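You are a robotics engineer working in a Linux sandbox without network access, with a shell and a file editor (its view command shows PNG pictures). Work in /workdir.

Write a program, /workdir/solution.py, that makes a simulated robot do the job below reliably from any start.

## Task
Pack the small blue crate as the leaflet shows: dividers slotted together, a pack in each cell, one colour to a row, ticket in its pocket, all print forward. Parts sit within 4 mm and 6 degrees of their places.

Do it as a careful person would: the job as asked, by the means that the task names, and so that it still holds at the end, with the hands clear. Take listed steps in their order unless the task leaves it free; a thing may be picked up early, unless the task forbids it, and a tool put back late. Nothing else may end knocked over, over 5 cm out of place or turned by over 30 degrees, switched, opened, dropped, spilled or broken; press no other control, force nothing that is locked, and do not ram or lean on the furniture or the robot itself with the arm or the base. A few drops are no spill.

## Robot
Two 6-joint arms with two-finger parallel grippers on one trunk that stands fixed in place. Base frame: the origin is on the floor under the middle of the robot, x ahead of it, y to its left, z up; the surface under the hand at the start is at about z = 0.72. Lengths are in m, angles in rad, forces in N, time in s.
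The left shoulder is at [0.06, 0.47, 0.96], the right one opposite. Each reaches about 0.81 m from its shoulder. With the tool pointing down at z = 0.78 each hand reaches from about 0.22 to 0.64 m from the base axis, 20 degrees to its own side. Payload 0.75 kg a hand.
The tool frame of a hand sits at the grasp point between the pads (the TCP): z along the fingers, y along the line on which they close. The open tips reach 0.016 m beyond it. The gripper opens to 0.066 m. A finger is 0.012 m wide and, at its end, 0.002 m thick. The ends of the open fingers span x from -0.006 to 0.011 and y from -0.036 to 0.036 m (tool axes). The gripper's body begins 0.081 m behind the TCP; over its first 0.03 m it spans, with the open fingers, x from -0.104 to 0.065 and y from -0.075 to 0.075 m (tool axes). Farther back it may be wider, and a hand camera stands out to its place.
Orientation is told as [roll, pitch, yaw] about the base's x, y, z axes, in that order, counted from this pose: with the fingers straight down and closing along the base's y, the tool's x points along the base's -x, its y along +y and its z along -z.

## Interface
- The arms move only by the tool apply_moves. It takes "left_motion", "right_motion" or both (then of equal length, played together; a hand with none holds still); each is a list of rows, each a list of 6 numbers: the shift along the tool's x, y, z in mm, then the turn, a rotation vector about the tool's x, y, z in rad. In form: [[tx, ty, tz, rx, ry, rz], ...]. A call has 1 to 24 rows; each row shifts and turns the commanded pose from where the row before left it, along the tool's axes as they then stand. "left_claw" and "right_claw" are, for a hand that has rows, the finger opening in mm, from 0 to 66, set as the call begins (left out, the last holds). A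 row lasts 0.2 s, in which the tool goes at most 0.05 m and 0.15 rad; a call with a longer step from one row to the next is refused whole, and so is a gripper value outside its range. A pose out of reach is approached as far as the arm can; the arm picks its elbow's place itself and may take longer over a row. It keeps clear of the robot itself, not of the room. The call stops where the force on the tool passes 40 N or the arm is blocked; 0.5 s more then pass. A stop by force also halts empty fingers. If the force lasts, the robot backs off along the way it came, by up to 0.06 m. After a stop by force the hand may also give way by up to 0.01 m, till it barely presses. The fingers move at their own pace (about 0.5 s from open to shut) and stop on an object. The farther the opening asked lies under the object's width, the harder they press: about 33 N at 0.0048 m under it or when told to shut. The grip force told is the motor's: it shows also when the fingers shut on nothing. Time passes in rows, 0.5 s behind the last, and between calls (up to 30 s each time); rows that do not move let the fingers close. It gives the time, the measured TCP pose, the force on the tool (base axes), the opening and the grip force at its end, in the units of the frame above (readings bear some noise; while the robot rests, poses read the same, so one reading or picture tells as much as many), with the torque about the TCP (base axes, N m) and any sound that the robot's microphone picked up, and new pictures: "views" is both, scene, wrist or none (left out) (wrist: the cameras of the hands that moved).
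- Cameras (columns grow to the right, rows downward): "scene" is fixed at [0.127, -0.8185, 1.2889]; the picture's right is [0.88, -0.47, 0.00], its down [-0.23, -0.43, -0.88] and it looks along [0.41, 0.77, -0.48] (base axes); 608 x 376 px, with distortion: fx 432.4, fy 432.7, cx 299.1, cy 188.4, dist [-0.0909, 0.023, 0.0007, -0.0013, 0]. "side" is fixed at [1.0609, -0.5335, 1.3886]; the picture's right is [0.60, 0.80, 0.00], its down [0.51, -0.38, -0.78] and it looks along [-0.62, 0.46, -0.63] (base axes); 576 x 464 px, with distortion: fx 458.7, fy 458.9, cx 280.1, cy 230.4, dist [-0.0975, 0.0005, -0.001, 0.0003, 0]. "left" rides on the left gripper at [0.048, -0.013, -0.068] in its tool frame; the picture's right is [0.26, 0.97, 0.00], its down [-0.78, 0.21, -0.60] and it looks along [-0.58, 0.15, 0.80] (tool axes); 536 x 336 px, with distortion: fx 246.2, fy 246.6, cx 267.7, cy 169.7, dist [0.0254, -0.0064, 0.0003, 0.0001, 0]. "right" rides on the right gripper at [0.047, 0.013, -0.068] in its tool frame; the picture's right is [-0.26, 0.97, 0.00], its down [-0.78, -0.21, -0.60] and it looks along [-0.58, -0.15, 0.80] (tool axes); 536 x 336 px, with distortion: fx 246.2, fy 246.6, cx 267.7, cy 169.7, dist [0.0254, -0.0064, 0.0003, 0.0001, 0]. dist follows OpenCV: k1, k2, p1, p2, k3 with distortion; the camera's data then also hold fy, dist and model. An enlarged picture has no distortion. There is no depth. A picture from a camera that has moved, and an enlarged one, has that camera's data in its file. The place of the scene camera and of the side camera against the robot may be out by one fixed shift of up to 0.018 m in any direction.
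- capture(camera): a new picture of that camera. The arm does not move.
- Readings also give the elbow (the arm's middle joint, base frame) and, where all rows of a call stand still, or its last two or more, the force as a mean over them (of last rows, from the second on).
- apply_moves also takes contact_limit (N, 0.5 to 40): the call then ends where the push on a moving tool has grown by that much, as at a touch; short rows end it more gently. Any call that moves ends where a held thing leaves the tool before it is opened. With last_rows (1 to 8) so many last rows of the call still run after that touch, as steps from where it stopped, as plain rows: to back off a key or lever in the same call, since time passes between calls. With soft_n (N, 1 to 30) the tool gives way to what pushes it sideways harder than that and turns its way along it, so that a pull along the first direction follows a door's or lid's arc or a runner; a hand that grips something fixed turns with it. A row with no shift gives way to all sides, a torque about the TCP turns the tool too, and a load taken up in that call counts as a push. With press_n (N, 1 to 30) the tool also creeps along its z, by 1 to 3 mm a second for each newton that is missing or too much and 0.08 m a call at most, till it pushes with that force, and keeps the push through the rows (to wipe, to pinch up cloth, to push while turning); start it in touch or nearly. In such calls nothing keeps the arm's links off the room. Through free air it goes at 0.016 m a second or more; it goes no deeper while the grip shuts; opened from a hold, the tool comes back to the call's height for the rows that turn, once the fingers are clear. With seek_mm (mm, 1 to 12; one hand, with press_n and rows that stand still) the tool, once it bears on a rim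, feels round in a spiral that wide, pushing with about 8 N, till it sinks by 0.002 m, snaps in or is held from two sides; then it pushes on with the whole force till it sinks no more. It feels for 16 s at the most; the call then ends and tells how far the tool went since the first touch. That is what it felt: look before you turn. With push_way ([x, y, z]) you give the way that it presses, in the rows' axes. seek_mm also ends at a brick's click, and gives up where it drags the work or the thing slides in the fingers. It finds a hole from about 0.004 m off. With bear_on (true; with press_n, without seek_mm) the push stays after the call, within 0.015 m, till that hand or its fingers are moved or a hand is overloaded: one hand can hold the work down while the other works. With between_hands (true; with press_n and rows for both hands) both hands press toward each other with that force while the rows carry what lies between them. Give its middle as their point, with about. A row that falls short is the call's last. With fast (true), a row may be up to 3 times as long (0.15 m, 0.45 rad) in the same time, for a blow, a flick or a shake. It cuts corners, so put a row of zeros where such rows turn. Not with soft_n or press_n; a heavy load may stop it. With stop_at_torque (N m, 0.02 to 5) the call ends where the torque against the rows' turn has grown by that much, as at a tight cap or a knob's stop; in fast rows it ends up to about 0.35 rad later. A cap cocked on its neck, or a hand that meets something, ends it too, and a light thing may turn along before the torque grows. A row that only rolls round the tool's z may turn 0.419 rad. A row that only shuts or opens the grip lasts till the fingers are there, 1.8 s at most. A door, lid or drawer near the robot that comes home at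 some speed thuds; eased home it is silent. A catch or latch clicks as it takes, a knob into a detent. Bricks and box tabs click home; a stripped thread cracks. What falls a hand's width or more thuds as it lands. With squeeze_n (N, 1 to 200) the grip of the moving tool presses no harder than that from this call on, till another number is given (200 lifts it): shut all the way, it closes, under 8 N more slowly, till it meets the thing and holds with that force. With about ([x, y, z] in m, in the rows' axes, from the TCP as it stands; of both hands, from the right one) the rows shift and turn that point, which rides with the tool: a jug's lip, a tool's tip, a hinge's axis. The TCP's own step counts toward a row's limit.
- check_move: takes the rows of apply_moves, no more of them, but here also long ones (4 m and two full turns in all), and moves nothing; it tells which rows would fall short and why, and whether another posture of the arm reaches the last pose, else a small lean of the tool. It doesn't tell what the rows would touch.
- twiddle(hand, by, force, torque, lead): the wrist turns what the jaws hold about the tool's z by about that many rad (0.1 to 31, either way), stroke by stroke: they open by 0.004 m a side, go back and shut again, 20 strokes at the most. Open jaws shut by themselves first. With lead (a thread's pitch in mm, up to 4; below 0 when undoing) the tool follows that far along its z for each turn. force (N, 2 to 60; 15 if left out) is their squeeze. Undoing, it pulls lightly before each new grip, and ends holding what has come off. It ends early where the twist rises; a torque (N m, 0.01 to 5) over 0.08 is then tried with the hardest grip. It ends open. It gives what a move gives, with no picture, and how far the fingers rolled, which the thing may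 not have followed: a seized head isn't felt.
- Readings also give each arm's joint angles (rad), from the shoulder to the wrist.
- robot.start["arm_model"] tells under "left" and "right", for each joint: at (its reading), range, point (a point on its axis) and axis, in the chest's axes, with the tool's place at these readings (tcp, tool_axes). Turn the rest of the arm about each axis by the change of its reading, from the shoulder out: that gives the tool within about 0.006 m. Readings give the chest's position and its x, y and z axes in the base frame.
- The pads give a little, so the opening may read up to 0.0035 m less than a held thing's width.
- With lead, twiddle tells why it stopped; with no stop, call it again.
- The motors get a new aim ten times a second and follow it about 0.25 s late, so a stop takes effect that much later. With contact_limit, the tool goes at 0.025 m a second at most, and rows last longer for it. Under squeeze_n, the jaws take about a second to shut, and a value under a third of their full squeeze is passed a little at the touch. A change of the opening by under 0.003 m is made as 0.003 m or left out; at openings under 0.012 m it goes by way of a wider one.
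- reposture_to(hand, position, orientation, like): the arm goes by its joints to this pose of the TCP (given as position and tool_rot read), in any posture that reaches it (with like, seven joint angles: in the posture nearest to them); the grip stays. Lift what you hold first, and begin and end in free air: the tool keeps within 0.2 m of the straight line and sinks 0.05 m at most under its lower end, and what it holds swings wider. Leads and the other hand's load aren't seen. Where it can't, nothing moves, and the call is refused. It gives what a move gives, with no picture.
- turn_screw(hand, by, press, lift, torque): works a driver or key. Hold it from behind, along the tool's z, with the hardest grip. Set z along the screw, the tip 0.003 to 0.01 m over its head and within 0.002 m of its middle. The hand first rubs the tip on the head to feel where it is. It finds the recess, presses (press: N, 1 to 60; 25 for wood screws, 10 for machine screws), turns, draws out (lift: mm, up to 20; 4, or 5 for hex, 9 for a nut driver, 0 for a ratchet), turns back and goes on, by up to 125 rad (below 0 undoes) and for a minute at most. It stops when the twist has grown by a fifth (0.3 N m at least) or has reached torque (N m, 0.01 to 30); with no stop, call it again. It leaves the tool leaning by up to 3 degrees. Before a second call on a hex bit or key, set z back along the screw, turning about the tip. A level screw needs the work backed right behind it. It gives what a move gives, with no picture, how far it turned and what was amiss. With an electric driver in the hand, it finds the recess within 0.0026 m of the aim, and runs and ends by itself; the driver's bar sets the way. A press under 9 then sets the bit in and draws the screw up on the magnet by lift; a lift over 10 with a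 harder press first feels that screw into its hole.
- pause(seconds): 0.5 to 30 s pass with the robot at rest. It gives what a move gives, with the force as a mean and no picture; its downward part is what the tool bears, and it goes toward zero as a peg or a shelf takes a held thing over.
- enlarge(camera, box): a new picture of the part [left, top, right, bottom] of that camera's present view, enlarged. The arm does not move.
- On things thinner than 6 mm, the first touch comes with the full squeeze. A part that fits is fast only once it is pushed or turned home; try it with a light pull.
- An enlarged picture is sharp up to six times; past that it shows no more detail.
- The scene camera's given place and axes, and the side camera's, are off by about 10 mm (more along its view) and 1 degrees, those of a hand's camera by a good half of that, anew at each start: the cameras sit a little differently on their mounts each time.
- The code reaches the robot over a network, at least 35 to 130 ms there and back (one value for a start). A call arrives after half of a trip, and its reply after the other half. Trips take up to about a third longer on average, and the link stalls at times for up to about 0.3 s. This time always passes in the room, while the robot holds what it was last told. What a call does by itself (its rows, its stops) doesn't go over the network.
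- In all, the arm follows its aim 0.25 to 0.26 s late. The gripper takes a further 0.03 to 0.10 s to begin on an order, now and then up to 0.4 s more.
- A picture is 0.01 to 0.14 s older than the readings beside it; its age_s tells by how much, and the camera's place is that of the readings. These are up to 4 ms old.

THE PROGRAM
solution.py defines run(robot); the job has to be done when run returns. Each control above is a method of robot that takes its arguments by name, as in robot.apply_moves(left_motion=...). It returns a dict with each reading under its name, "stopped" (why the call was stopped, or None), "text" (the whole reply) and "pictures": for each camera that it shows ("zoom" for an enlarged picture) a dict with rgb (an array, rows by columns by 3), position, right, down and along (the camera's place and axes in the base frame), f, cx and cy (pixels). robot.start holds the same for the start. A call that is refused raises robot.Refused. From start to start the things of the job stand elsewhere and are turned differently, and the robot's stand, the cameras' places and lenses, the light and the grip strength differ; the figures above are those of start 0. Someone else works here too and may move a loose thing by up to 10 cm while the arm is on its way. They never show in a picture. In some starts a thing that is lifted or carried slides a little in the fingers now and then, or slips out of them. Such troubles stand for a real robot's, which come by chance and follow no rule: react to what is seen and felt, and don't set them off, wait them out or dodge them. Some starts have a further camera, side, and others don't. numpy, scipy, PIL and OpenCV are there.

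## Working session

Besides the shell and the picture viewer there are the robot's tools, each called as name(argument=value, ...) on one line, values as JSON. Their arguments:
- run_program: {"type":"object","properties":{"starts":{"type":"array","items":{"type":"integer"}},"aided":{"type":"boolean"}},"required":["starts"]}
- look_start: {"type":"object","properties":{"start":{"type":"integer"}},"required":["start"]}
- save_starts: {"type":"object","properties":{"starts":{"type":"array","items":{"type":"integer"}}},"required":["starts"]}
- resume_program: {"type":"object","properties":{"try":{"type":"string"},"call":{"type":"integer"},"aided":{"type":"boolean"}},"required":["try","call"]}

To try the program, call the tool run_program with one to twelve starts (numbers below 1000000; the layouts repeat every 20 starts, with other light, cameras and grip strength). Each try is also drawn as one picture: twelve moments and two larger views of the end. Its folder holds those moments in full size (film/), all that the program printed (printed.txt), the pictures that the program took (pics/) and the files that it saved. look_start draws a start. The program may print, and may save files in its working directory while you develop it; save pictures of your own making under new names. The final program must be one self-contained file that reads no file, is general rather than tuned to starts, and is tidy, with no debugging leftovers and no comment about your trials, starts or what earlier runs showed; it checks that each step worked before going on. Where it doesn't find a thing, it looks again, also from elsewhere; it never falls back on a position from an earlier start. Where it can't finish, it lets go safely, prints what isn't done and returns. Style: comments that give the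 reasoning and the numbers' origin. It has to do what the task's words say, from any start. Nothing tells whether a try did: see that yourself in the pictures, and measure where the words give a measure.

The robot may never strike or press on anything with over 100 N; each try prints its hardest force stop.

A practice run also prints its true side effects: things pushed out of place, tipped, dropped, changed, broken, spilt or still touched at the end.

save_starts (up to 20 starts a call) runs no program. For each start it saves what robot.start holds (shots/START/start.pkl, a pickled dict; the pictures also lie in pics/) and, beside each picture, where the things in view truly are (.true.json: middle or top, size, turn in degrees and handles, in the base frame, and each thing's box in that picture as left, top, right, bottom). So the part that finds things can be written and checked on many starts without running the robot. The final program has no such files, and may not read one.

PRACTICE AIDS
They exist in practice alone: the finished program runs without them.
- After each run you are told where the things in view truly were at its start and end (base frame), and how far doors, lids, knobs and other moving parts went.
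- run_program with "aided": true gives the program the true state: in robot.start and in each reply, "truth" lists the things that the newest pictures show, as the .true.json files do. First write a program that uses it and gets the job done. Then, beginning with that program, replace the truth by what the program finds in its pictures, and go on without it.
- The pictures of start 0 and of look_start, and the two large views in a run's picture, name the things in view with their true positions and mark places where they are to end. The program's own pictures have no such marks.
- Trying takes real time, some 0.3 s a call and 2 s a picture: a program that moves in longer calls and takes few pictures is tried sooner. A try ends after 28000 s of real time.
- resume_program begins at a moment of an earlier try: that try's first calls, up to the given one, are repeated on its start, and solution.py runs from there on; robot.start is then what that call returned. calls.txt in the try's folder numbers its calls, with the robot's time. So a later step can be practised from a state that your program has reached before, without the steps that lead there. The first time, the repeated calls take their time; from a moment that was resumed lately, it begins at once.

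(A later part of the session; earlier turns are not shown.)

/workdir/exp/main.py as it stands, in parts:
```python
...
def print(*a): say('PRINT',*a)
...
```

```bash
cd /workdir; cat src/50_eyes.py
```

```text
# ---------------------------------------------------------------------------
# Cameras and calibration
# ---------------------------------------------------------------------------

Shot = collections.namedtuple("Shot", "view arm angles")

CALIBRATION_VIEWS = 11      # for each arm: a view gives 6 figures, and 24 are sought
ALOFT = TABLE + 0.23        # with the tool this high, the fingertips are 7 cm above the packs
CRATE_POINTS = 200          # a whole view of the crate matches about 1000 edge points; this many still fix it

# What a hand may give up to get a view, least first: side and height (rad), share of the distance, its own yaw.
VIEW_CHOICES = sorted(itertools.product(np.arange(-8, 9) * 0.2, np.arange(-2, 4) * 0.12, (-0.3, -0.15, 0, 0.15),
                                        (-0.8, -0.4, 0, 0.4, 0.8)),
                      key=lambda choice: np.linalg.norm(np.multiply(choice, [1, 2, 2.5, 0.6])))


def is_aloft(arm, pose):
    """Whether the arm can hold this pose at ease, clear of its own shoulder and well above the things of the job."""
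    wrist = apply(pose, [0, 0, -arm.hand])
    return (pose[2, 3] > ALOFT and wrist[0] > 0.1 and np.linalg.norm((wrist - arm.shoulder)[:2]) > 0.22
            and arm.room(pose) > 0.14)


def fit_camera(view, crate, doubt, reaches):
    """The crate as a camera sees it that may be off by so many mm, and by a quarter as many degrees."""
    return fit([view], CRATE, crate, spread_about(inverse(crate) @ view.pose, doubt, doubt / 4), reaches)


def spot_crate(view, middle, radius):
    """The crate in a single picture whose camera pose is only roughly known, or None."""
    # The windows all look alike, so they are painted over until the outline is found.
    blue = is_blue(view.rgb).astype(np.uint8)
    outlines = cv2.findContours(blue, cv2.RETR_EXTERNAL, cv2.CHAIN_APPROX_SIMPLE)[0]
    solid = cv2.erode(cv2.drawContours(blue, outlines, -1, 1, cv2.FILLED), np.ones((3, 3)))
    plain = view.repainted(np.where(solid[..., None], (40, 90, 170), view.rgb))
    found = []
    for x, y, yaw in search_upright([plain], CRATE.is_own, CRATE_LINES, middle, radius, 8 * MM, 3):
        rough = fit([plain], CRATE_HULL, upright(x, y, TABLE, yaw), spread_about(np.eye(4), 15, 4), (40, 25, 14, 8))
        found.append(fit([view], CRATE, rough.pose, spread_about(np.eye(4), 4, 1), (5, 3, 2)))
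        if found[-1].share > GOOD:
            break
    found = [one for one in found if one.share > ROUGH and one.count > CRATE_POINTS]
    return max(found, key=lambda one: one.share, default=None)


class Eyes:
    """The cameras, and where they truly are."""

    def __init__(self, link, arms):
        self.link, self.arms = link, arms
        self.pictures = link.robot.start["pictures"]
        self.fixed = {name: told_pose(picture) for name, picture in self.pictures.items() if name not in arms}

    def pose(self, camera):
        return self.arms[camera].camera() if camera in self.arms else self.fixed[camera]

    def picture(self, camera, points):
        """The camera's whole picture, or the part of it round these points; that is sharp up to six times."""
        whole = View(camera, self.pictures[camera], self.pose(camera))
        if points is not None:
            pixels = np.clip(whole.project(points), 0, whole.size)
            size = whole.size * max(1 / 6, *(np.ptp(pixels, axis=0) + 12) / whole.size)
            if size[0] < 0.8 * whole.size[0]:
                corner = np.clip((pixels.min(0) + pixels.max(0) - size) / 2, 0, whole.size - size)
                reply = self.link.call("enlarge", camera=camera, box=[*map(round, np.r_[corner, corner + size])])
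                return reply["pictures"]["zoom"]
        return self.link.call("capture", camera=camera)["pictures"][camera]

    def look(self, camera, points=None):
        """A new view; where points are given, enlarged as far as shows them all."""
        view = View(camera, self.picture(camera, points), self.pose(camera))
        for side, arm in self.arms.items():
            view.add_limb(fingers(round(arm.opening() / MM)) if side == camera else HAND, arm.tool())
            for shape, pose in zip((UPPER_ARM, FOREARM), arm.links(arm.angles())) if side != camera else ():
                view.add_limb(shape, pose)
        return view

    def aim(self, arm, target, heading, distance, elevation):
        """Bring a hand's camera as near as it can get to that place about the target."""
        for swing, rise, nearer, spin in VIEW_CHOICES:
            up, around = elevation + rise, heading + swing
            eye = target + distance * (1 - nearer) * np.array(
                [np.cos(up) * np.cos(around), np.cos(up) * np.sin(around), np.sin(up)])
            pose = arm.looking(eye, target, around + np.pi + spin)
            if is_aloft(arm, pose):
                arm.travel(pose)
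                return arm.set_fingers(66)
        raise Trouble(f"the {arm.side} hand can't get a view")

    def park(self, arm):
        """Stand a hand high in front of its own shoulder, out of the other one's way."""
        arm.travel(frame([0.32, 0.55 * arm.outward, 1.06]) @ DOWN)

    def first_sight(self):
        """The crate's rough pose: from where the cameras are, else from above the table."""
        middle = np.array([0.42, 0.0])      # of the hands' common reach
        for camera in self.pictures:
            found = spot_crate(self.look(camera), middle, 0.5)
            if found:
                return found.pose
        for arm, other in itertools.permutations(self.arms.values()):
            self.park(other)
            for y in arm.outward * np.array([0.05, 0.25]):
                arm.travel(arm.looking(np.array([0.28, y + 0.1 * arm.outward, 1.15]), np.array([0.42, y, TABLE]), 0))
                found = spot_crate(self.look(arm.side), middle, 0.5)
                if found:
                    return found.pose
        raise Trouble("the crate was not found")

    def calibration_poses(self, arm, crate, random):
        """Poses high over the table that show the crate, with joint angles as unlike each other as can be.

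        They keep to the near side of the crate, as tall things stand behind it, and to where it fills much of a view.
        """
        target, poses = apply(crate, [0, 0, 0.06]), []
        for _ in range(4000):
            eye = np.array([random.uniform(0.18, target[0] + 0.03), arm.outward * random.uniform(-0.12, 0.42),
                            random.uniform(1.0, 1.16)])
            pose = arm.looking(eye, target + random.normal(0, 0.02, 3), random.uniform(-np.pi, np.pi))
            if (-pose[2, 2] > np.cos(42 * DEG) and 0.27 < np.linalg.norm(eye - target) < 0.5
                    and apply(pose, [0, 0, -arm.hand])[0] < target[0] + 0.03 and is_aloft(arm, pose)):
                poses.append(pose)
        if len(poses) < CALIBRATION_VIEWS:
            raise Trouble(f"the {arm.side} hand can't get a view of the crate")
        angles = arm.backward(np.array(poses))
        scaled, chosen = angles / angles.std(0), [angles[:, 5].argmin(), angles[:, 5].argmax()]
        while len(chosen) < CALIBRATION_VIEWS:
            chosen.append(np.linalg.norm(scaled[:, None] - scaled[chosen], axis=2).min(1).argmax())
        return [poses[k] for k in sorted(chosen, key=lambda k: angles[k, 5])]

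    def calibrate(self, random):
        """Find the errors of the arms and cameras from views of the crate; gives its pose and the hands' views."""
        first, second = self.arms.values()
        first.errors, second.errors = np.zeros((2, *ARM_DOUBT.shape))
        crate, shots, fixed_views = self.first_sight(), [], []
        around = apply(crate, CORNERS * [0.2, 0.14, 0.07] + [0, 0, 0.04])       # the crate, and 5 cm for errors
        poses = {arm: self.calibration_poses(arm, crate, random) for arm in (first, second)}
        # One arm takes the first views and the last three, so that they disagree if the crate is moved meanwhile.
        for arm, other, some in ((first, second, poses[first][:-3]), (second, first, poses[second]),
                                 (first, second, poses[first][-3:])):
            self.park(other)
            for pose in some:
                # An arm may hide the crate from a fixed camera, so those look four times, once with both arms parked.
                if len(shots) in (4, 8, 12, 16):
                    fixed_views.append([self.look(camera, around) for camera in self.fixed])
                arm.travel(pose)
                shots.append(Shot(self.look(arm.side), arm, arm.angles()))
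        # Alone, a view can be out by a window's width. Together they place each camera well enough to rule that out.
        crate, _ = self.adjust(crate, shots, [spot_crate(shot.view, crate[:2, 3], 0.3) for shot in shots], 1)
        for doubt, reaches in ((0.3, (6, 4, 2)), (0.1, (4, 2)), (0, (3, 2))):
            # Only the pocket tells the crate's front from its back.
            ways = [(pose, [fit_camera(shot.view, pose, 0.7 + 4 * doubt, reaches) for shot in shots])
                    for pose in (crate, crate @ HALF_TURN)]
            crate, found = max(ways, key=lambda way: sum(one.share for one in way[1]))
            crate, agreeing = self.adjust(crate, shots, found, doubt)
        if min(agreeing.count(arm) for arm in self.arms.values()) < CALIBRATION_VIEWS - 2:
            raise Trouble("the views of the crate don't agree")
        for views in zip(*fixed_views):
            self.place_fixed(max(views, key=lambda view: view.sees(apply(crate, CRATE.edges[:, :3]), []).sum()), crate)
        return crate, [shot.view for shot in shots]

    def place_fixed(self, view, crate):
        """Find a fixed camera's true pose by the crate; one that doesn't show it well is left out."""
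        # A fit easily settles one window (14 mm) off, so guesses are tried that far apart.
        shifts = sorted(itertools.product(np.arange(-3, 4) * 14 * MM, repeat=2), key=np.linalg.norm)
        guesses = [frame(view.pose[:3, :2] @ shift) @ crate for shift in shifts]
        rough, found = spot_crate(view, crate[:2, 3], 0.3), []
        for guess in [facing_like(rough.pose, crate), *guesses] if rough else guesses:
            found.append(fit_camera(view, guess, 5, (12, 6, 3, 2) if found else (4, 3, 2)))
            if found[-1].share > SURE:
                break
        best = max(found, key=lambda one: one.share)
        self.fixed[view.camera] = crate @ inverse(best.pose) @ view.pose
        if best.share < 1.05 * GOOD or best.count < CRATE_POINTS:
            del self.fixed[view.camera]

    def adjust(self, crate, shots, found, doubt):
        """Set the arms' errors so that all views agree on the crate. Gives its pose and the arms of those that do."""
        sightings = []
        for shot, one in zip(shots, found):
            if one and one.count > 0.75 * CRATE_POINTS:
                # The readings' own steps come to about 0.4 mm and 0.1 degrees at the hand.
                loose = np.c_[spread_about(inverse(one.pose) @ shot.view.pose, 0.4, 0.1),
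                              spread_about(np.eye(4), 4 * doubt, 2 * doubt)]
                weight = np.linalg.inv(np.linalg.cholesky(one.covariance + loose @ loose.T))
                sightings.append((shot, inverse(shot.view.pose) @ facing_like(one.pose, crate), weight))

        def unpack(values):
            errors = dict(zip(self.arms.values(), values[3:].reshape(2, 4, 6) * ARM_DOUBT))
            return upright(values[0], values[1], TABLE, values[2]), errors

        def misses(values):
            pose, errors = unpack(values)
            return np.reshape([weight @ untwist(inverse(arm.camera_at(angles, errors[arm]) @ seen) @ pose)
                               for (_, arm, angles), seen, weight in sightings], (-1, 6))

        def tempered(values):
            """A view that is out by over three standard deviations counts less and less; the errors count too."""
            rows = misses(values)
            squares = (rows ** 2).sum(1, keepdims=True) / 9 + 1e-9
            return np.r_[(rows * np.sqrt(np.log1p(squares) / squares)).ravel(), values[3:], values[:3] - first[:3]]

        first = np.r_[crate[:2, 3], yaw_of(crate), np.ravel([arm.errors / ARM_DOUBT for arm in self.arms.values()])]
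        best = least_squares(tempered, first, ftol=1e-3).x
        crate, errors = unpack(best)
        for shot in shots:
            shot.arm.errors = errors[shot.arm]
            shot.view.pose = shot.arm.camera_at(shot.angles, shot.arm.errors)
        return crate, [shot.arm for (shot, *_), miss in zip(sightings, misses(best)) if np.linalg.norm(miss) < 4]
```

```bash
cd /workdir; cat src/60_bench.py src/90_job.py
```

```text
# ---------------------------------------------------------------------------
# What stands where
# ---------------------------------------------------------------------------

FOG = Shape([box((-3000, 3000), (-3000, 3000), (-500, 0))], spacing=6000)       # hides all that lies below it
STAND = Shape([box((-72, 72), (-24, 24), (-20, 20))])       # the part of the stand that is round one card
MAP_CELL = 0.006
MAP_X, MAP_Y = np.arange(0.1, 0.8, MAP_CELL), np.arange(-0.6, 0.6, MAP_CELL)        # the table, as far as it matters


class Part:
    """A part and its pose. home is its place in the crate's frame, once it has been seen to sit there."""

    def __init__(self, kind, pose):
        self.kind, self.pose, self.home, self.tries = kind, pose, None, 0


def fit_sheet(views, shape, pose, spread, reaches, others):
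    """Only its short ends tell where a sheet is along its length, so other places are tried until they match too.

    A single view, which may be edge-on, is not trusted with that.
    """
    def ends(one):
        return one.matched @ (0.05 + unit(one.edges.slopes[:, :3])[:, 0] ** 2)

    first = fit(views, shape, pose, spread, reaches, others)
    in_doubt = len(views) > 1 and first.share > ROUGH and first.least_share < 0.25
    for shift in (7, -7, 14, -14, 21, -21) if in_doubt else ():
        other = fit(views, shape, first.pose @ frame([shift * MM, 0, 0]), spread, (7, 4, 2), others)
        if other.least_share >= 0.25 and ends(other) > ends(first) + 1:
            return other
    return first


def fit_standing(views, kind, pose, others, doubt):
    """Measure a standing part, known to so many mm, by its top 30 mm; lower down, what holds it may hide it."""
    top = frame([0, 0, kind.height])
    pose = upright(*(pose @ top)[:3, 3], yaw_of(pose)) @ inverse(top)
    spread = spread_about(top, [doubt, doubt, doubt / 2], [kind.lean, 0.7, doubt / 2])
    return fit_sheet(views, kind.shape, pose, spread, (2.5 * doubt, doubt + 1, 2),
                     [*others, (FOG, raised(pose @ top, -0.03))])


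def fit_held(views, kind, pose, pinch, others):
    """Measure a pinched part: it may have slid and turned between the fingers, but hardly across them."""
    found = []
    for doubt, reaches in ((2, (6, 3, 2)), (7, (18, 10, 5, 2)), (14, (35, 18, 10, 5, 2))):
        spread = spread_about(frame(pinch), [doubt, 1.5, doubt], [0.4, doubt, 0.7])
        found.append(fit_sheet(views, kind.pinched, pose, spread, reaches, others))
        if found[-1].share > GOOD and found[-1].least_share > ROUGH:
            break
    # A wider search finds some match more easily, so it has to be clearly better.
    return found[np.argmax([one.share * one.count * 0.87 ** number for number, one in enumerate(found)])]


def print_evidence(views, part, others):
    """Above 0 where the pictures show print on the part's -y face or none on the other, below 0 for the reverse.

    One clear view square on to a face counts 1.
    """
    kind, evidence = part.kind, 0
    grid = np.array([[x * MM, 0, kind.lettering + z * MM] for z in np.arange(-3.5, 4) for x in range(-24, 25, 2)])
    for view in views:
        sight = apply(inverse(part.pose), view.pose[:3, 3]) - grid.mean(0)
        facing = unit(sight)[1]
        points = apply(part.pose, grid + [0, np.sign(facing) * kind.half_thickness, 0])
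        pixels = view.project(points).reshape(8, -1, 2)
        # From farther off, an arm may be in the way; and a letter needs about four pixels.
        legible = np.linalg.norm(sight) < 0.55 and np.linalg.norm(pixels[0, -1] - pixels[0, 0]) > 22
        if legible and abs(facing) > 0.3 and view.sees(points, others).all():
            # The letters' strokes vary the brightness along the line by a tenth or more, grain by about a fortieth.
            line = view.colours(pixels).sum((0, 2))[None] + 1
            roughness = (line / cv2.blur(line, (9, 1))).std()
            evidence -= np.interp(roughness, [0.025, 0.05, 0.1], [-1, 0, 1]) * facing * abs(facing)
    return evidence


def find_parts(views, kind, count, middle, others, share):
    """Up to so many parts of a kind round the middle, clear of the other things, with this share of edges seen."""
    foot = TABLE + (0.005 if kind.is_pack else 0.01)        # on the tray or the table, or in the cards' stand
    lines = [(foot + kind.height, quarter, kind.half_thickness, 2 * kind.half) for quarter in (1, 3)]
    crest = np.array([[x, 0, kind.height - 0.01] for x in np.linspace(-0.7, 0.7, 9) * kind.half])
    found, parts = [], []
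    # Other things have edges of these colours too, so there are spare guesses. A whole top in one view gives about
    # 40 edge points, and a part has to show in two views at least.
    for x, y, yaw in search_upright(views, kind.shape.is_own, lines, middle, 0.65, 3 * MM, count + 14):
        guess = upright(x, y, foot, yaw)
        near = [view for view in views if np.linalg.norm(view.pose[:2, 3] - [x, y]) < 0.42]
        sure = [(kind.solid, one.pose) for one in found if one.share > SURE and one.count > 100]
        if near and len(sure) < count and not touches(apply(guess, crest), others + sure, 0.01).any():
            found.append(fit_standing(near, kind, guess, others, 5))
    for one in sorted(found, key=lambda one: -one.share ** 2 * one.count):
        taken = others + [(kind.solid, part.pose) for part in parts]
        if one.share > share and one.count > 70 and not touches(apply(one.pose, crest), taken, 0.01).any():
            parts.append(Part(kind, one.pose))
    return parts[:count]


class Bench:
    """The crate, the parts and the bare table, as last seen."""

    def __init__(self, eyes):
        self.eyes, self.random = eyes, np.random.default_rng(0)
        self.parts, self.stands, self.earlier = [], [], []
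        self.crate, self.bare = None, np.zeros((len(MAP_X), len(MAP_Y)), bool)

    def solids(self, *without):
        return [(CRATE_WALLS, self.crate)] + self.part_solids(*without)

    def part_solids(self, *without):
        return [(part.kind.solid, part.pose) for part in self.parts if part not in without]

    def packed(self):
        return [part for part in self.parts if part.home is not None]

    def loose(self, kind):
        return [part for part in self.parts if part.kind is kind and part.home is None]

    def vacant(self, kind):
        return [home for home in kind.homes if not any(part.home is home for part in self.parts)]

    def unfinished(self):
        return [kind for kind in KINDS if self.vacant(kind)]

    def lacking(self, kind):
        return len(self.vacant(kind)) - len(self.loose(kind))

    def holds(self, pose):
        return (abs(apply(inverse(self.crate), pose[:3, 3])[:2]) < [0.146, 0.095]).all()

    def set_crate(self, pose):
        """Note a new pose of the crate; what is in it goes along."""
        level = upright(*pose[:2, 3], TABLE, yaw_of(pose))
        for part in self.packed():
            part.pose = level @ inverse(self.crate) @ part.pose
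        self.crate = level

    def track_crate(self, views):
        """Follow the crate, and place each view by it. Tells whether it has stayed, within a nudge of 12 mm."""
        def measure(pose):
            level = facing_like(upright(*pose[:2, 3], TABLE, yaw_of(pose)), before)
            return [fit([view], CRATE, level, spread, (7, 3, 2), self.part_solids()) for view in views]

        def share(fits):
            return sum(one.share * one.count for one in fits) / (sum(one.count for one in fits) + 20)

        before, spread = self.crate, spread_about(np.eye(4), 2, 0.4)        # a calibrated arm is about that good
        found = measure(before)
        for source in (*views, *self.eyes.fixed):
            if share(found) < GOOD:
                rough = spot_crate(source if source in views else self.eyes.look(source), before[:2, 3], 0.35)
                found = max(found, measure(rough.pose), key=share) if rough else found
        if share(found) < FAIR:
            raise Missing("the crate is not where it was")
        # A view that shows little of the crate, or matches much worse than the others, stays where its arm has it.
        weights = [one.count * (one.count > 40 and one.share > 0.6 * share(found)) for one in found]
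        self.set_crate(before @ twist(np.average([untwist(inverse(before) @ one.pose) for one in found], 0,
                                                 np.add(weights, 1e-6))))
        for view, one, weight in zip(views, found, weights):
            if weight:
                view.pose = self.crate @ inverse(one.pose) @ view.pose
            view.spread = carried(inverse(view.pose) @ self.crate) @ (spread_of(one.covariance) if weight else spread)
        return abs(apply(self.crate, CRATE.corners) - apply(before, CRATE.corners)).max() < 12 * MM

    def nearest_home(self, part):
        homes = self.vacant(part.kind) if part.home is None else [part.home]
        return min(homes, key=lambda home: np.linalg.norm((self.crate @ home - part.pose)[:3, 3]))

    def judge(self, part):
        """Note whether a part sits in its home, within the 4 mm and 6 degrees asked."""
        home, middle = self.nearest_home(part), frame([0, 0, part.kind.height / 2])
        # A divider's ends are hidden in the grooves, but the walls leave it only 1 mm to go that way;
        # likewise the pocket leaves the ticket only 2 mm across.
        limits = np.r_[np.array([16 if part.kind in DIVIDERS else 4, 6 if part.kind is TICKET else 4, 4]) * MM,
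                       [6 * DEG] * 3]
        misses = [untwist(inverse(place @ middle) @ part.pose @ middle) / limits
                  for place in part.kind.ways_round(self.crate @ home)]
        worst = np.linalg.norm(np.reshape(misses, (-1, 2, 3)), axis=2).max(1).min()
        # A third is kept for the measurement's own error; less with each try, and none once a later step has begun.
        passed = any(KINDS.index(other.kind) > KINDS.index(part.kind) for other in self.packed())
        part.home = home if worst < (1 if passed else min(0.55 + 0.1 * part.tries, 1)) else None

    def inspect(self):
        """Measure what is in the crate. Each hand looks from two sides, steeply enough to see over a row of packs."""
        target, views = apply(self.crate, [0, 0, 0.11]), []
        for arm, other in itertools.permutations(self.eyes.arms.values()):
            self.eyes.park(other)
            for heading in (165, 95):
                self.eyes.aim(arm, target, heading * DEG * arm.outward, 0.32, 55 * DEG)
                views.append(self.eyes.look(arm.side))
        self.eyes.park(arm)
        views += [self.eyes.look(camera, apply(self.crate, CRATE.corners * [1, 1, 1.7])) for camera in self.eyes.fixed]
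        self.track_crate(views)
        inside = [part for part in self.parts if self.holds(part.pose)]
        # Packs hide the dividers, and also keep them in place.
        for part in [part for part in inside if part.kind in PRINTED] or inside:
            guess = facing_like(self.crate @ self.nearest_home(part), part.pose)
            found = fit_standing(views, part.kind, guess, self.solids(part), 3)
            if found.share > FAIR and found.count > 40:
                part.pose = found.pose
                if part.kind in PRINTED and print_evidence(views, part, self.solids(part)) < 0:
                    self.find_print(part, [])
                self.judge(part)
            elif part.home is None or (found.share < CHANCE and len(found.matched) > 100):      # it would have shown
                self.parts.remove(part)

    def survey(self):
        """Find the loose parts and the bare table, with each hand looking over its side of the crate.

        While a part is lacking, they look again from other places, and fewer of its edges will do.
        """
        views = []
        for again in range(3):
            for arm, other in itertools.permutations(self.eyes.arms.values()):
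                self.eyes.park(other)
                for aside, heading in ((0.2, 180), (0.32, 140), (0.38, 90), (0.26, 70)):
                    target = np.r_[self.crate[:2, 3] + [-0.03, aside * arm.outward], TABLE + 0.1]
                    target[:2] += again * self.random.uniform(-0.06, 0.06, 2)
                    self.eyes.aim(arm, target, (heading + 20 * again) * DEG * arm.outward, 0.38, 58 * DEG)
                    views.append(self.eyes.look(arm.side))
                    views[-1].spread = spread_about(np.eye(4), 1, 0.2)      # far from where it was calibrated
            self.track_crate(views[-8::4])
            self.parts = [part for part in self.parts if self.holds(part.pose)]
            for kind in KINDS:
                if self.lacking(kind):
                    self.parts += find_parts(views, kind, self.lacking(kind), self.crate[:2, 3], self.solids(),
                                             0.5 - 0.07 * again)
            if not any(map(self.lacking, KINDS)):
                break
        for kind in PRINTED:
            for part in self.loose(kind):
                self.find_print(part, views)
        self.map_table(self.earlier + views)
        self.earlier = []

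    def find_print(self, part, views):
        """Turn the part's pose so that its print faces -y; look at it closely where the views leave that open."""
        arm, other = sorted(self.eyes.arms.values(), key=lambda arm: np.linalg.norm(arm.shoulder - part.pose[:3, 3]))
        near_side = yaw_of(part.pose) + np.sign(apply(inverse(part.pose), arm.shoulder)[1]) * np.pi / 2
        top = apply(part.pose, [0, 0, part.kind.height])
        for heading, elevation in ((0, 45), (25, 35), (-25, 55), (180, 55)):
            if abs(print_evidence(views, part, self.solids(part))) < 0.25:
                self.eyes.park(other)
                self.eyes.aim(arm, top, near_side + heading * DEG, 0.3, elevation * DEG)
                views.append(self.eyes.look(arm.side, top + 0.05 * CORNERS))
        if print_evidence(views, part, self.solids(part)) < 0:
            part.pose = part.pose @ HALF_TURN

    def map_table(self, views):
        """The table is bare where most views that reach it show its yellow cloth or its wood."""
        points = np.array([[x, y, TABLE] for x in MAP_X for y in MAP_Y])
        colours = np.array([view.colours(view.project(points)) for view in views])
        seen = ~is_robot(colours) & [view.sees(points, self.solids()) for view in views]
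        bare = (seen & colour_test((28, 68), (0.3, 1))(colours)).sum(0) > 0.6 * seen.sum(0)
        bare |= touches(points, [(CRATE_HULL, self.crate)], 0.012) | (self.bare.ravel() & ~seen.any(0))
        # Specks and scraps of tape, up to 50 square centimetres, are no obstacle.
        _, labels, stats, _ = cv2.connectedComponentsWithStats((~bare).astype(np.uint8).reshape(len(MAP_X), -1))
        bare |= stats[labels.ravel(), cv2.CC_STAT_AREA] * MAP_CELL ** 2 < 0.005
        # The cards' stand is as brown as the wood, so it is known only by the cards that were seen in it.
        self.stands += [(STAND, part.pose) for kind in (*DIVIDERS, TICKET) for part in self.loose(kind)]
        self.bare = (bare & ~touches(points, self.stands, 0)).reshape(len(MAP_X), -1)

    def is_bare(self, points):
        cells = np.rint((points[..., :2] - [MAP_X[0], MAP_Y[0]]) / MAP_CELL).astype(int) + 1
        return np.pad(self.bare, 1)[tuple(np.moveaxis(np.clip(cells, 0, np.add(self.bare.shape, 1)), -1, 0))]


# ---------------------------------------------------------------------------
# The job
# ---------------------------------------------------------------------------

MOST_SETBACKS = 8               # what fails that often will not come right
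MOST_STEPS = 40                 # there are 14 parts; the rest is for corrections
ONTO_TABLE = [(2, 4, 4, 3)]     # on the bare table nothing can catch, so one stage will do


class Job:
    """The leaflet's steps in their order, each checked before the next."""

    def __init__(self, robot):
        link = Link(robot)
        self.arms = {side: Arm(link, side) for side in ("right", "left")}
        self.eyes = Eyes(link, self.arms)
        self.bench = Bench(self.eyes)
        self.hands = {arm: Hand(self.bench, arm) for arm in self.arms.values()}
        self.planner, self.steps = None, 0

    def clear_hands(self):
        for hand in self.hands.values():
            hand.withdraw()

    def take_stock(self):
        """Find the crate, what is in it, and what is still to go in."""
        bench = self.bench
        if bench.crate is None:
            bench.crate, bench.earlier = self.eyes.calibrate(bench.random)
            self.planner = Planner(bench, self.arms)
        if any(bench.holds(part.pose) for part in bench.parts):
            bench.inspect()
        if bench.unfinished():
            bench.survey()

    def carry(self, part, leg, stages):
        """Take a part over one leg of its route; one that is nearly there is only shifted."""
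        bench, hand, place = self.bench, self.hands[leg.arm], leg.place
        hand.make_room(part.pose, bench.crate @ place)
        hand.take(part, leg.grip)
        try:
            if abs(apply(part.pose, part.kind.foot) - apply(bench.crate @ place, part.kind.foot)).max() < 0.012:
                hand.lower(place, stages, len(stages) - 1)
            else:
                hand.bring(place, stages)
        except Trouble:
            # Still held and its home still in reach: try once more from the top, watched from another side.
            goal = bench.crate @ place
            in_reach = bench.holds(goal) and leg.arm.room(raised(goal, 0.09) @ hand.grip) > 0.05
            if not (hand.holds() and in_reach) or hand.has_entered():
                raise
            hand.make_room(part.pose, goal, elsewhere=True)
            hand.bring(place, stages)
        hand.let_go(place)

    def step(self):
        """Take the next step of the leaflet, or set a part right."""
        bench, kind = self.bench, self.bench.unfinished()[0]
        if not bench.loose(kind):
            raise Missing(f"no {kind.name} is left standing")
        self.steps += 1
        route = self.planner.next_route(kind, ROOM_NOW)
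        # The crate is best slid while it is empty; later only where nothing else helps.
        slide = None if route and bench.packed() else self.planner.crate_slide()
        if slide:
            self.hands[slide.arm].slide_crate(slide.grip, slide.place)
        elif route:
            for leg in route.legs:
                self.carry(route.part, leg, kind.stages if leg is route.legs[-1] else ONTO_TABLE)
            route.part.tries += 1
            bench.judge(route.part)
            if not bench.vacant(kind):
                bench.inspect()
        else:
            raise Trouble(f"no hand can take a {kind.name} to its place")

    def pack(self):
        """After any setback the hands are cleared and everything is looked at anew."""
        for _ in range(MOST_SETBACKS):
            try:
                self.clear_hands()
                self.take_stock()
                while self.bench.unfinished() and self.steps < MOST_STEPS:
                    self.step()
                return
            except (Trouble, ValueError, cv2.error) as trouble:     # the last two: pictures that give nothing to fit
                print(f"Setback: {trouble}.")

    def stand_down(self):
        try:
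            self.clear_hands()
            for arm in self.arms.values():
                self.eyes.park(arm)
        except Trouble as trouble:
            print(f"The hands may not be clear: {trouble}.")
        left = [f"{len(self.bench.vacant(kind))} x {kind.name}" for kind in self.bench.unfinished()]
        print(f"Not done. Not in place: {', '.join(left)}." if left else "The crate is packed.")


def run(robot):
    job = Job(robot)
    try:
        job.pack()
    finally:
        job.stand_down()
```

```bash
cd /workdir; cat exp/debug.py exp/main.py exp/inject4.py tools/z2.py tools/lib.py tools/ed.py; ls runs | tail -40
```

```text
import pickle, time, traceback
DBG=dict(calls=[],fits=[],views={},ev=[]); _n=[0]
def _sh(M): v=untwist(M); return ' '.join('%.1f'%x for x in np.r_[v[:3]*1000,np.degrees(v[3:])])
def _name(s):
    for k,v in globals().items():
        if v is s: return k
        if getattr(v,'shape',None) is s: return k+'.shape'
        if getattr(v,'pinched',None) is s: return k+'.pinched'
        if getattr(v,'solid',None) is s: return k+'.solid'
LOG=[]
def say(*a): LOG.append(' '.join(map(str,('[%d]'%_n[0],*a))))
def _wrap(owner,name):
    def deco(f):
        old=owner[name] if isinstance(owner,dict) else getattr(owner,name)
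        new=lambda *a,**k:f(old,*a,**k)
        if isinstance(owner,dict): owner[name]=new
        else: setattr(owner,name,new)
    return deco
@_wrap(Link,'call')
def _(old,s,name,**k):
    r=old(s,name,**k); _n[0]+=1
    DBG['calls'].append((_n[0],name,k,{a:b for a,b in r.items() if a!='pictures'}))
    if r.get('stopped'): say('STOPPED',r['stopped'])
    for l in r['text'].split('\n'):
        if 'sound' in l or 'heard' in l: say('SOUND',l)
    return r
@_wrap(View,'__init__')
def _(old,s,camera,picture,pose):
    old(s,camera,picture,pose); s.n=_n[0]; s.key=(0,camera)
@_wrap(Eyes,'look')
def _(old,s,camera,*a,**k):
    v=old(s,camera,*a,**k); v.key=(_n[0],'zoom' if DBG['calls'][-1][1]=='enlarge' else camera); DBG['views'][v.key]=(camera,v.pose.copy(),{h:a.tool() for h,a in s.arms.items()}); return v
@_wrap(globals(),'fit')
def _(old,views,shape,pose,spread,reaches,others=()):
    F=old(views,shape,pose,spread,reaches,others)
    DBG['fits'].append(dict(n=_n[0],views=[(v.key,v.camera,v.pose.copy(),[],v.spread) for v in views],shape=_name(shape),pose=pose,spread=spread,reaches=reaches,others=[(_name(s),p) for s,p in others],out=F.pose,share=F.share,count=F.count))
    return F
def dump(): pickle.dump(DBG,open('dbg.pkl','wb'))
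@_wrap(Link,'__init__')
def _(old,s,robot):
    old(s,robot); DBG['start']={a:b for a,b in robot.start.items() if a!='pictures'}; DBG['cams']=list(robot.start['pictures'])
def _last():
    f=DBG['last']; return '%.2f %.2f/%d'%(f.share,f.least_share,f.count)
def _keep(old,*a):
    DBG['last']=F=old(*a); return F
_wrap(globals(),'fit_standing')(_keep); _wrap(globals(),'fit_held')(_keep)
def dump(): DBG.pop('last',None); pickle.dump(DBG,open('dbg.pkl','wb'))
def _tinit(s,*a): Exception.__init__(s,*a); say('TROUBLE',*a)
Trouble.__init__=_tinit
@_wrap(Hand,'measure_standing')
def _(old,s,part):
    p=part.pose
    try: old(s,part)
    finally: say('   stands',_sh(inverse(p)@part.pose),_last())
@_wrap(Hand,'lower')
def _(old,s,place,*a):
    s._place=place; return old(s,place,*a)
@_wrap(Hand,'measure_held')
def _(old,s):
    try: old(s)
    finally: say('   held',_sh(inverse(raised(s.bench.crate@s._place,-s._place[2,3]))@s.part.pose),'| grip',_sh(inverse(s.meant)@s.grip),_last(),DBG.get('note'),'room %.2f'%s.arm.room(s.arm.tool()))
@_wrap(Bench,'track_crate')
def _(old,s,views):
    k=len(DBG['fits'])
    try: return old(s,views)
    finally:
        F=DBG['fits'][k:]; DBG['note']=' '.join('%.2f/%d'%(f['share'],f['count']) for f in F[:len(views)])
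        if len(F)>len(views): say('CRATE LOST',DBG['note'],_sh(s.crate))
@_wrap(Bench,'judge')
def _(old,s,part):
    h=s.nearest_home(part); old(s,part); m=frame([0,0,part.kind.height/2])
    say('   judged',part.kind.name,'ok' if part.home is not None else 'OFF',_sh(inverse((facing_like(s.crate@h,part.pose) if part.kind in DIVIDERS else s.crate@h)@m)@part.pose@m),_last())
@_wrap(Bench,'find_print')
def _(old,s,part,views):
    old(s,part,views); say('   print',part.kind.name,'%.2f'%print_evidence(views,part,s.solids(part)))
@_wrap(Bench,'inspect')
def _(old,s):
    k=len(s.parts); say('inspect'); old(s)
    if len(s.parts)<k: say('TROUBLE parts gone',k-len(s.parts))
@_wrap(Eyes,'place_fixed')
def _(old,s,view,crate):
    k=len(DBG['fits']); old(s,view,crate); say('fixed',view.camera,view.camera in s.fixed,'%.2f'%max(f['share'] for f in DBG['fits'][k:] if f['shape']=='CRATE'),len(DBG['fits'])-k)
@_wrap(Job,'carry')
def _(old,s,part,leg,stages):
    say(part.kind.name,leg.arm.side,'from',_sh(part.pose),'to',_sh(leg.place),'grip',_sh(leg.grip)); old(s,part,leg,stages)
@_wrap(Hand,'slide_crate')
def _(old,s,grip,place):
    say('shift',s.arm.side,_sh(s.bench.crate),'->',_sh(s.bench.crate@place),_sh(grip)); old(s,grip,place); say('   now',_sh(s.bench.crate))

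def state_of(J):
    B=J.bench
    return dict(n=_n[0],t=J.eyes.link.readings['time_s'],crate=B.crate,parts=[(KINDS.index(p.kind),p.pose,None if p.home is None else [h is p.home for h in p.kind.homes].index(True)) for p in B.parts],bare=B.bare,stands=[p for s,p in B.stands],fixed=dict(J.eyes.fixed),arms={h:(a.errors.copy(),a.lead_errors.copy(),a.command.copy(),a.mount.copy()) for h,a in J.arms.items()})
DBG['states']=[]
@_wrap(Job,'step')
def _(old,s):
    DBG['states'].append(state_of(s)); return old(s)
_print=print
def print(*a): say('PRINT',*a)
_run=run
def run(robot):
    try: _run(robot)
    except Exception: say(traceback.format_exc()); _print(traceback.format_exc().split('\n')[-2])
    finally:
        dump(); open('log.txt','w').write('\n'.join(LOG)); _print('\n'.join(l[:130] for l in LOG if any(w in l for w in('STOPPED','SOUND','PRINT','TROUBLE','OFF'))))
# no side camera, and the crate is really moved (by the robot, unknown to the job) in the middle of the calibration
@_wrap(Eyes,'__init__')
def _(old,s,link,arms):
    old(s,link,arms); s.pictures={k:v for k,v in s.pictures.items() if k!='side'}; s.fixed.pop('side',None)
_G={}
@_wrap(Job,'pack')
def _(old,s):
    fixed=dict(s.eyes.fixed); s.take_stock(); P=s.planner; paths,costs=P.crate_paths(); B=s.bench
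    want=np.random.default_rng(int(B.crate[0,3]*1e5)).choice([.024,.036,.06])
    d=np.linalg.norm(paths[:,-1,:2,3]-B.crate[:2,3],axis=1)
    leg=next(l for l in (P.rim_grip(paths[k]) for k in np.argsort(abs(d-want)+costs*1e-3)) if l)
    _G.update(job=s,leg=leg,crate=B.crate,errors={a:a.errors for a in s.arms.values()},fixed=s.eyes.fixed,parts=B.parts,parks=0)
    B.__init__(s.eyes); s.eyes.fixed=fixed; old(s)
@_wrap(Eyes,'park')
def _(old,s,arm):
    if _G.get('job'):
        _G['parks']+=1
        if _G['parks']==2:
            J=_G.pop('job'); B=J.bench; told=s.fixed; s.fixed=_G['fixed']; B.crate=_G['crate']
            for a,e in _G['errors'].items(): a.errors=e
            l=_G['leg']; J.hands[l.arm].slide_crate(l.grip,l.place); say('TROUBLE INJECT moved',_sh(l.place))
            for a in s.arms.values(): old(s,a); a.errors=0*a.errors
            s.fixed=told; B.crate=None
    old(s,arm)
from lib import *
R=Run(sys.argv[1]); keys=[k for k,v in R.D['views'].items() if v[0] in('left','right')][:22]
for d in eval(sys.argv[2]):
    L=Link(Replay(R)); arms={h:Arm(L,h) for h in('right','left')}; E=Eyes(L,arms); E.fixed={}; it=iter(keys)
    shift=np.r_[d,0]*MM; arms['left'].shoulder=arms['left'].shoulder+shift
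    def look(cam,points=None):
        k=next(it); v=R.view(k); L.readings.update(R.link.readings); L.readings['left_position']=np.add(L.readings['left_position'],shift); assert v.camera==cam; v.pose=arms[cam].camera(); return v
    E.look=look; E.park=lambda a:0; E.first_sight=lambda:R.D['states'][0]['crate']; E.calibration_poses=lambda *a:[0]*11
    for a in arms.values(): a.travel=lambda p:0
    try: E.calibrate(None); res='accepted'
    except Trouble as t: res=str(t)
    e=np.array([a.errors/ARM_DOUBT for a in arms.values()]); print(d,res,'%.1f/%.1f/%.1f'%(abs(e).max(),np.linalg.norm(e),np.linalg.norm(e[:,3])),flush=True)
import glob,pickle,json,time,sys,types
for _f in sorted(glob.glob('/workdir/src/*.py')): exec(compile(open(_f).read(),_f,'exec'))
np.set_printoptions(precision=2,suppress=True,linewidth=190)
I4=np.eye(4)
def sh(M): v=untwist(M); return np.round(np.r_[v[:3]*1000,np.degrees(v[3:])],2)
def told(p):
    U,_,V=np.linalg.svd(np.column_stack([p['right'],p['down'],p['along']])); return frame(p['position'],U@V)
def loadpic(f):
    p=json.load(open(f[:-4]+'.json')); p['rgb']=cv2.imread(f)[...,::-1].copy(); return p
def draw(view,fits,s=1.5,txt=''):
    im=cv2.resize(view.rgb.astype(np.uint8),None,fx=s,fy=s,interpolation=cv2.INTER_CUBIC)
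    for F in fits:
        if F is None: continue
        k=np.array([v is view for v in F.edges.view],bool)
        for p,e in zip(view.project(apply(F.pose,F.edges.points[k])),F.matched[k]): cv2.circle(im,tuple(np.round(((p+.5)*s-.5)*8).astype(int)),8,(0,255,0) if e else (255,0,255),-1,cv2.LINE_AA,3)
    cv2.putText(im,txt,(3,14),0,.5,(0,255,255),1)
    return im
def grid(ims,cols,f='/workdir/v/a.png'):
    h=max(i.shape[0] for i in ims); w=max(i.shape[1] for i in ims)
    P=[np.pad(i,((0,h-i.shape[0]),(0,w-i.shape[1]),(0,0))) for i in ims]
    while len(P)%cols: P.append(np.zeros_like(P[0]))
    cv2.imwrite(f,np.vstack([np.hstack(P[i:i+cols]) for i in range(0,len(P),cols)])[...,::-1])
def true_things(s):
    th={}
    for f in glob.glob(f'/workdir/shots/{s%20}/pics/*.true.json'):
        for t in json.load(open(f))['things']: th[(t['name'],tuple(t['centre']))]=t
    return list(th.values())
def true_pose(t):
    return frame([*t['centre'][:2],t['foot_top_z'][0]],[0,0,t['yaw']*DEG])@frame([0,.0045*(t['name']=='small crate'),0])
class Run:
    def __init__(s,name):
        s.dir=sorted(glob.glob(f'/workdir/runs/*{name}'))[-1]; s.start=int(s.dir.split('start')[1]); s.D=pickle.load(open(s.dir+'/dbg.pkl','rb')); s.calls=s.D['calls']; s.fits=s.D['fits']
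    def pic(s,key):
        if key[0]==0: return loadpic(f'{s.dir}/pics/000_{key[1]}.png')
        fs=sorted((int(f.split('/')[-1].split('_')[0]),f) for f in glob.glob(s.dir+'/pics/*.png')); fs=[f for n,f in fs if n]
        f=fs[list(s.D['views']).index(key)]; assert key[1] in f.split('/')[-1]; return loadpic(f)
    def opening(s,n,h): return [c[3][h+'_grip_width'] for c in s.calls[:n] if h+'_grip_width' in c[3]][-1]
    def view(s,key,cam=None,pose=None,hands=(),spread=None):
        c,p0,tools=s.D['views'][key]; v=View(c,s.pic(key),p0); v.key=key
        if not hasattr(s,'arms'): s.link=Link(Replay(s)); s.arms={h:Arm(s.link,h) for h in tools}
        s.link.readings.update([c[3] for c in s.calls[:key[0]] if 'left_position' in c[3]][-1])
        for h,t in tools.items():
            v.add_limb(fingers(round(s.opening(key[0],h)/MM)) if h==c else HAND,t)
            for a,b in zip((UPPER_ARM,FOREARM),s.arms[h].links(s.arms[h].angles())) if h!=c else (): v.add_limb(a,b)
        if pose is not None: v.pose=pose
        if spread is not None: v.spread=spread
        return v
    def refit(s,f,**k):
        views=[s.view(*v) for v in f['views']]
        a=dict(shape=eval(f['shape']),pose=f['pose'],spread=f['spread'],reaches=f['reaches'],others=[(eval(n),p) for n,p in f['others'] if n]); a.update(k)
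        return views,fit(views,**a)
class Replay:
    Refused=KeyError
    def __init__(s,R):
        s.R=R; s.i=0
        s.start=dict(R.D.get('start') or pickle.load(open(f'/workdir/shots/{R.start%20}/start.pkl','rb')))
        if 'start' in R.D: s.start['pictures']={c:R.pic((0,c)) for c in R.D['cams']}
    def nxt(s,name):
        C=s.R.calls
        if name=='apply_moves':
            if s.i<len(C) and C[s.i][1]==name: s.i+=1
            return dict(C[s.i-1][3],stopped=None)
        while C[s.i][1]=='apply_moves': s.i+=1
        n,nm,k,r=C[s.i]; s.i+=1; c='zoom' if nm=='enlarge' else k['camera']
        return dict(r,pictures={c:s.R.pic((n,c))})
    def __getattr__(s,name): return lambda **k:s.nxt(name)
NM={'long divider':LONG,'short divider':SHORT,'garlic pack':GREEN,'salted pack':YELLOW,'chilli pack':RED,'order ticket':TICKET}
def truth_in(R,C):
    TT=true_things(R.start); T=true_pose([t for t in TT if t['name']=='small crate'][0])
    return [(NM[t['name']],C@inverse(T)@true_pose(t)) for t in TT if t['name'] in NM]
def planner_of(R,S):
    L=Link(Replay(R)); arms={h:Arm(L,h) for h in('right','left')}
    for h,a in arms.items(): a.errors=S['arms'][h][0]
    B=Bench(None); B.crate=S['crate']; B.bare=S['bare']; B.stands=[(STAND,p) for p in S['stands']]
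    for k,p,h in S['parts']:
        P=Part(KINDS[k],p); P.home=None if h is None else KINDS[k].homes[h]; B.parts.append(P)
    return Planner(B,arms)
def map_pic(B,extra=()):
    im=cv2.resize(np.dstack([B.bare*np.uint8(200)]*3),None,fx=4,fy=4,interpolation=cv2.INTER_NEAREST)
    for (s,p),c in [(x,(255,0,0)) for x in B.solids()]+[((CRATE_HULL,x),(0,160,0)) for x in extra]:
        P=apply(p,s.corners[[0,2,6,4]]); cv2.polylines(im,[((P[:,1::-1]-[MAP_Y[0],MAP_X[0]])/MAP_CELL*4+2).astype(np.int32)],True,c,1)
    return im[::-1,::-1].copy()
def sub(f,*pairs):
    f=f if '/' in f else __import__('glob').glob(f'/workdir/src/{f}*')[0]; s=open(f).read()
    for a,b in zip(pairs[::2],pairs[1::2]):
        assert s.count(a)==1,(s.count(a),a); s=s.replace(a,b)
    open(f,'w').write(s)
def between(f,a,b,new):
    f=f if '/' in f else __import__('glob').glob(f'/workdir/src/{f}*')[0]; s=open(f).read()
    assert s.count(a)==1,(s.count(a),a); i=s.index(a); j=s.index(b,i+1) if b else len(s)
    open(f,'w').write(s[:i]+new+s[j:])
017_start178
017_start179
018_start183
018_start185
018_start186
018_start187
018_start189
018_start192
019_start203
019_start212
020_start192
020_start203
021_start200
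021_start201
021_start202
021_start204
021_start205
021_start206
021_start207
021_start208
021_start209
021_start210
021_start211
021_start223
022_start123456
022_start213
022_start214
022_start215
022_start216
022_start217
022_start218
022_start219
022_start232
022_start500003
022_start731205
022_start999998
023_start245
023_start249
023_start254
023_start257
```

```bash
cd /workdir/tools; cat > z3.py <<'E'
import pickle,glob,numpy as np,sys
for d in sorted(glob.glob('/workdir/runs/'+sys.argv[1]+'*')):
    D=pickle.load(open(d+'/dbg.pkl','rb'))
    F=[f for f in D['fits'] if f['shape']=='CRATE' and tuple(f['reaches'])==(3,2)]
    for k in range(0,len(F),44):
        G=F[k:k+44]; a,b=G[:22],G[22:]; g=max(a,b,key=lambda g:sum(f['share'] for f in g))
        print(d.split('/')[-1].replace('start',''),' '.join('%2d'%(f['share']*100) for f in g),'| min count',min(f['count'] for f in g))
E
python z3.py '02[123]'
```

```text
021_200 64 68 68 62 71 61 54 64 71 71 57 71 82 69 77 74 77 75 67 75 68 77 | min count 676
021_201 71 79 77 72 73 78 77 67 78 74 68 65 67 62 66 62 63 64 69 63 65 66 | min count 731
021_202 54 65 61 52 56 54 54 51 51 59 49 71 63 68 62 65 63 64 66 58 72 61 | min count 571
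021_204 67 75 71 66 62 66 67 67 71 66 71 68 65 75 71 63 68 63 61 70 71 63 | min count 578
021_205 60 71 66 62 58 68 61 66 69 64 65 67 60 56 61 57 68 63 57 60 72 66 | min count 527
021_206 59 63 58 60 58 52 67 61 65 66 65 60 56 55 66 58 63 68 65 65 55 61 | min count 499
021_207 61 72 59 50 55 65 61 66 62 64 64 72 59 64 62 60 62 59 65 53 64 63 | min count 566
021_208 72 71 69 79 63 69 68 57 73 68 67 65 79 72 73 60 69 54 67 73 58 75 | min count 552
021_209 59 78 70 70 67 69 63 73 68 71 65 48 56 51 51 57 58 51 55 54 61 65 | min count 481
021_210 59 76 70 71 70 73 61 74 67 68 67 55 57 49 58 50 58 52 54 62 62 65 | min count 494
021_211 70 61 74 71 65 69 61 71 66 73 73 57 55 67 60 59 55 57 63 64 62 58 | min count 672
021_223 69 53 56 51 61 61 70 45 58 63 65 64 65 57 59 52 54 59 65 46 74 65 | min count 606
022_123456 73 70 76 70 73 71 65 71 66 69 67 63 70 69 70 70 62 55 66 63 62 60 | min count 530
022_213 62 67 60 56 50 55 58 58 55 65 64 70 73 72 75 72 73 75 69 70 68 72 | min count 519
022_214 60 59 51 63 51 43 41 59 56 59 49 70 71 70 67 65 55 62 72 55 66 63 | min count 520
022_215 73 69 72 66 70 69 66 76 76 68 63 58 51 64 61 55 50 54 57 48 62 55 | min count 633
022_216 63 63 58 70 61 72 60 71 71 65 71 57 56 63 61 60 61 60 58 61 65 66 | min count 658
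022_217 70 67 66 65 64 74 70 76 76 68 67 54 70 60 64 61 61 65 59 55 68 68 | min count 544
022_218 59 60 58 58 51 61 69 62 55 63 57 62 60 69 58 62 64 67 60 63 53 69 | min count 523
022_219 63 60 68 57 51 52 45 69 64 62 59 55 59 67 52 60 64 63 69 62 57 63 | min count 577
022_232 63 57 63 61 66 62 58 68 70 67 55 64 71 69 63 66 71 62 66 64 63 70 | min count 623
022_500003 71 80 69 68 69 72 71 74 71 78 76 70 58 63 60 56 65 65 57 63 67 54 | min count 727
022_731205 55 62 53 53 53 48 54 48 55 57 55 78 76 71 65 66 68 69 68 70 70 76 | min count 457
022_999998 60 72 67 66 65 68 69 67 76 67 66 64 58 52 48 55 60 57 53 55 47 51 | min count 478
023_245 69 73 71 73 68 67 66 72 52 53 59 49 46 45 53 50 50 52 64 72 67 64 | min count 357
023_245 65 76 72 62 69 61 69 66 35 32 48 30 29 48 33 29 42 43 29  8  4  1 | min count 16
023_245 69 75 76 65 62 70 60 62 62 55 45 60 44 43 49 48 41 58 57 77 74 62 | min count 431
023_249 68 69 57 68 68 60 55 54 68 63 67 66 66 70 62 64 70 72 51 68 58 57 | min count 609
023_249 65 62 58 66 69 58 57 55 69 61 67 64 68 68 63 63 69 72 59  7 25 18 | min count 58
023_254 74 63 75 75 73 70 65 69 67 70 73 66 57 67 76 60 71 69 73 70 68 68 | min count 607
023_254 74 63 75 74 73 71 64 69 66 64 70 72 65 59 71 61 68 63 73  5  3  6 | min count 44
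023_254 67 73 69 64 69 67 73 72 68 77 74 72 65 66 72 67 75 64 69 71 68 78 | min count 460
023_257 60 66 69 59 59 64 58 68 66 64 67 63 65 64 59 65 58 70 63 60 67 59 | min count 597
023_257 67 74 70 60 63 51 68 63 78 59 70 65 67 66 58 59 64 67 71 59 63 72 | min count 290
```

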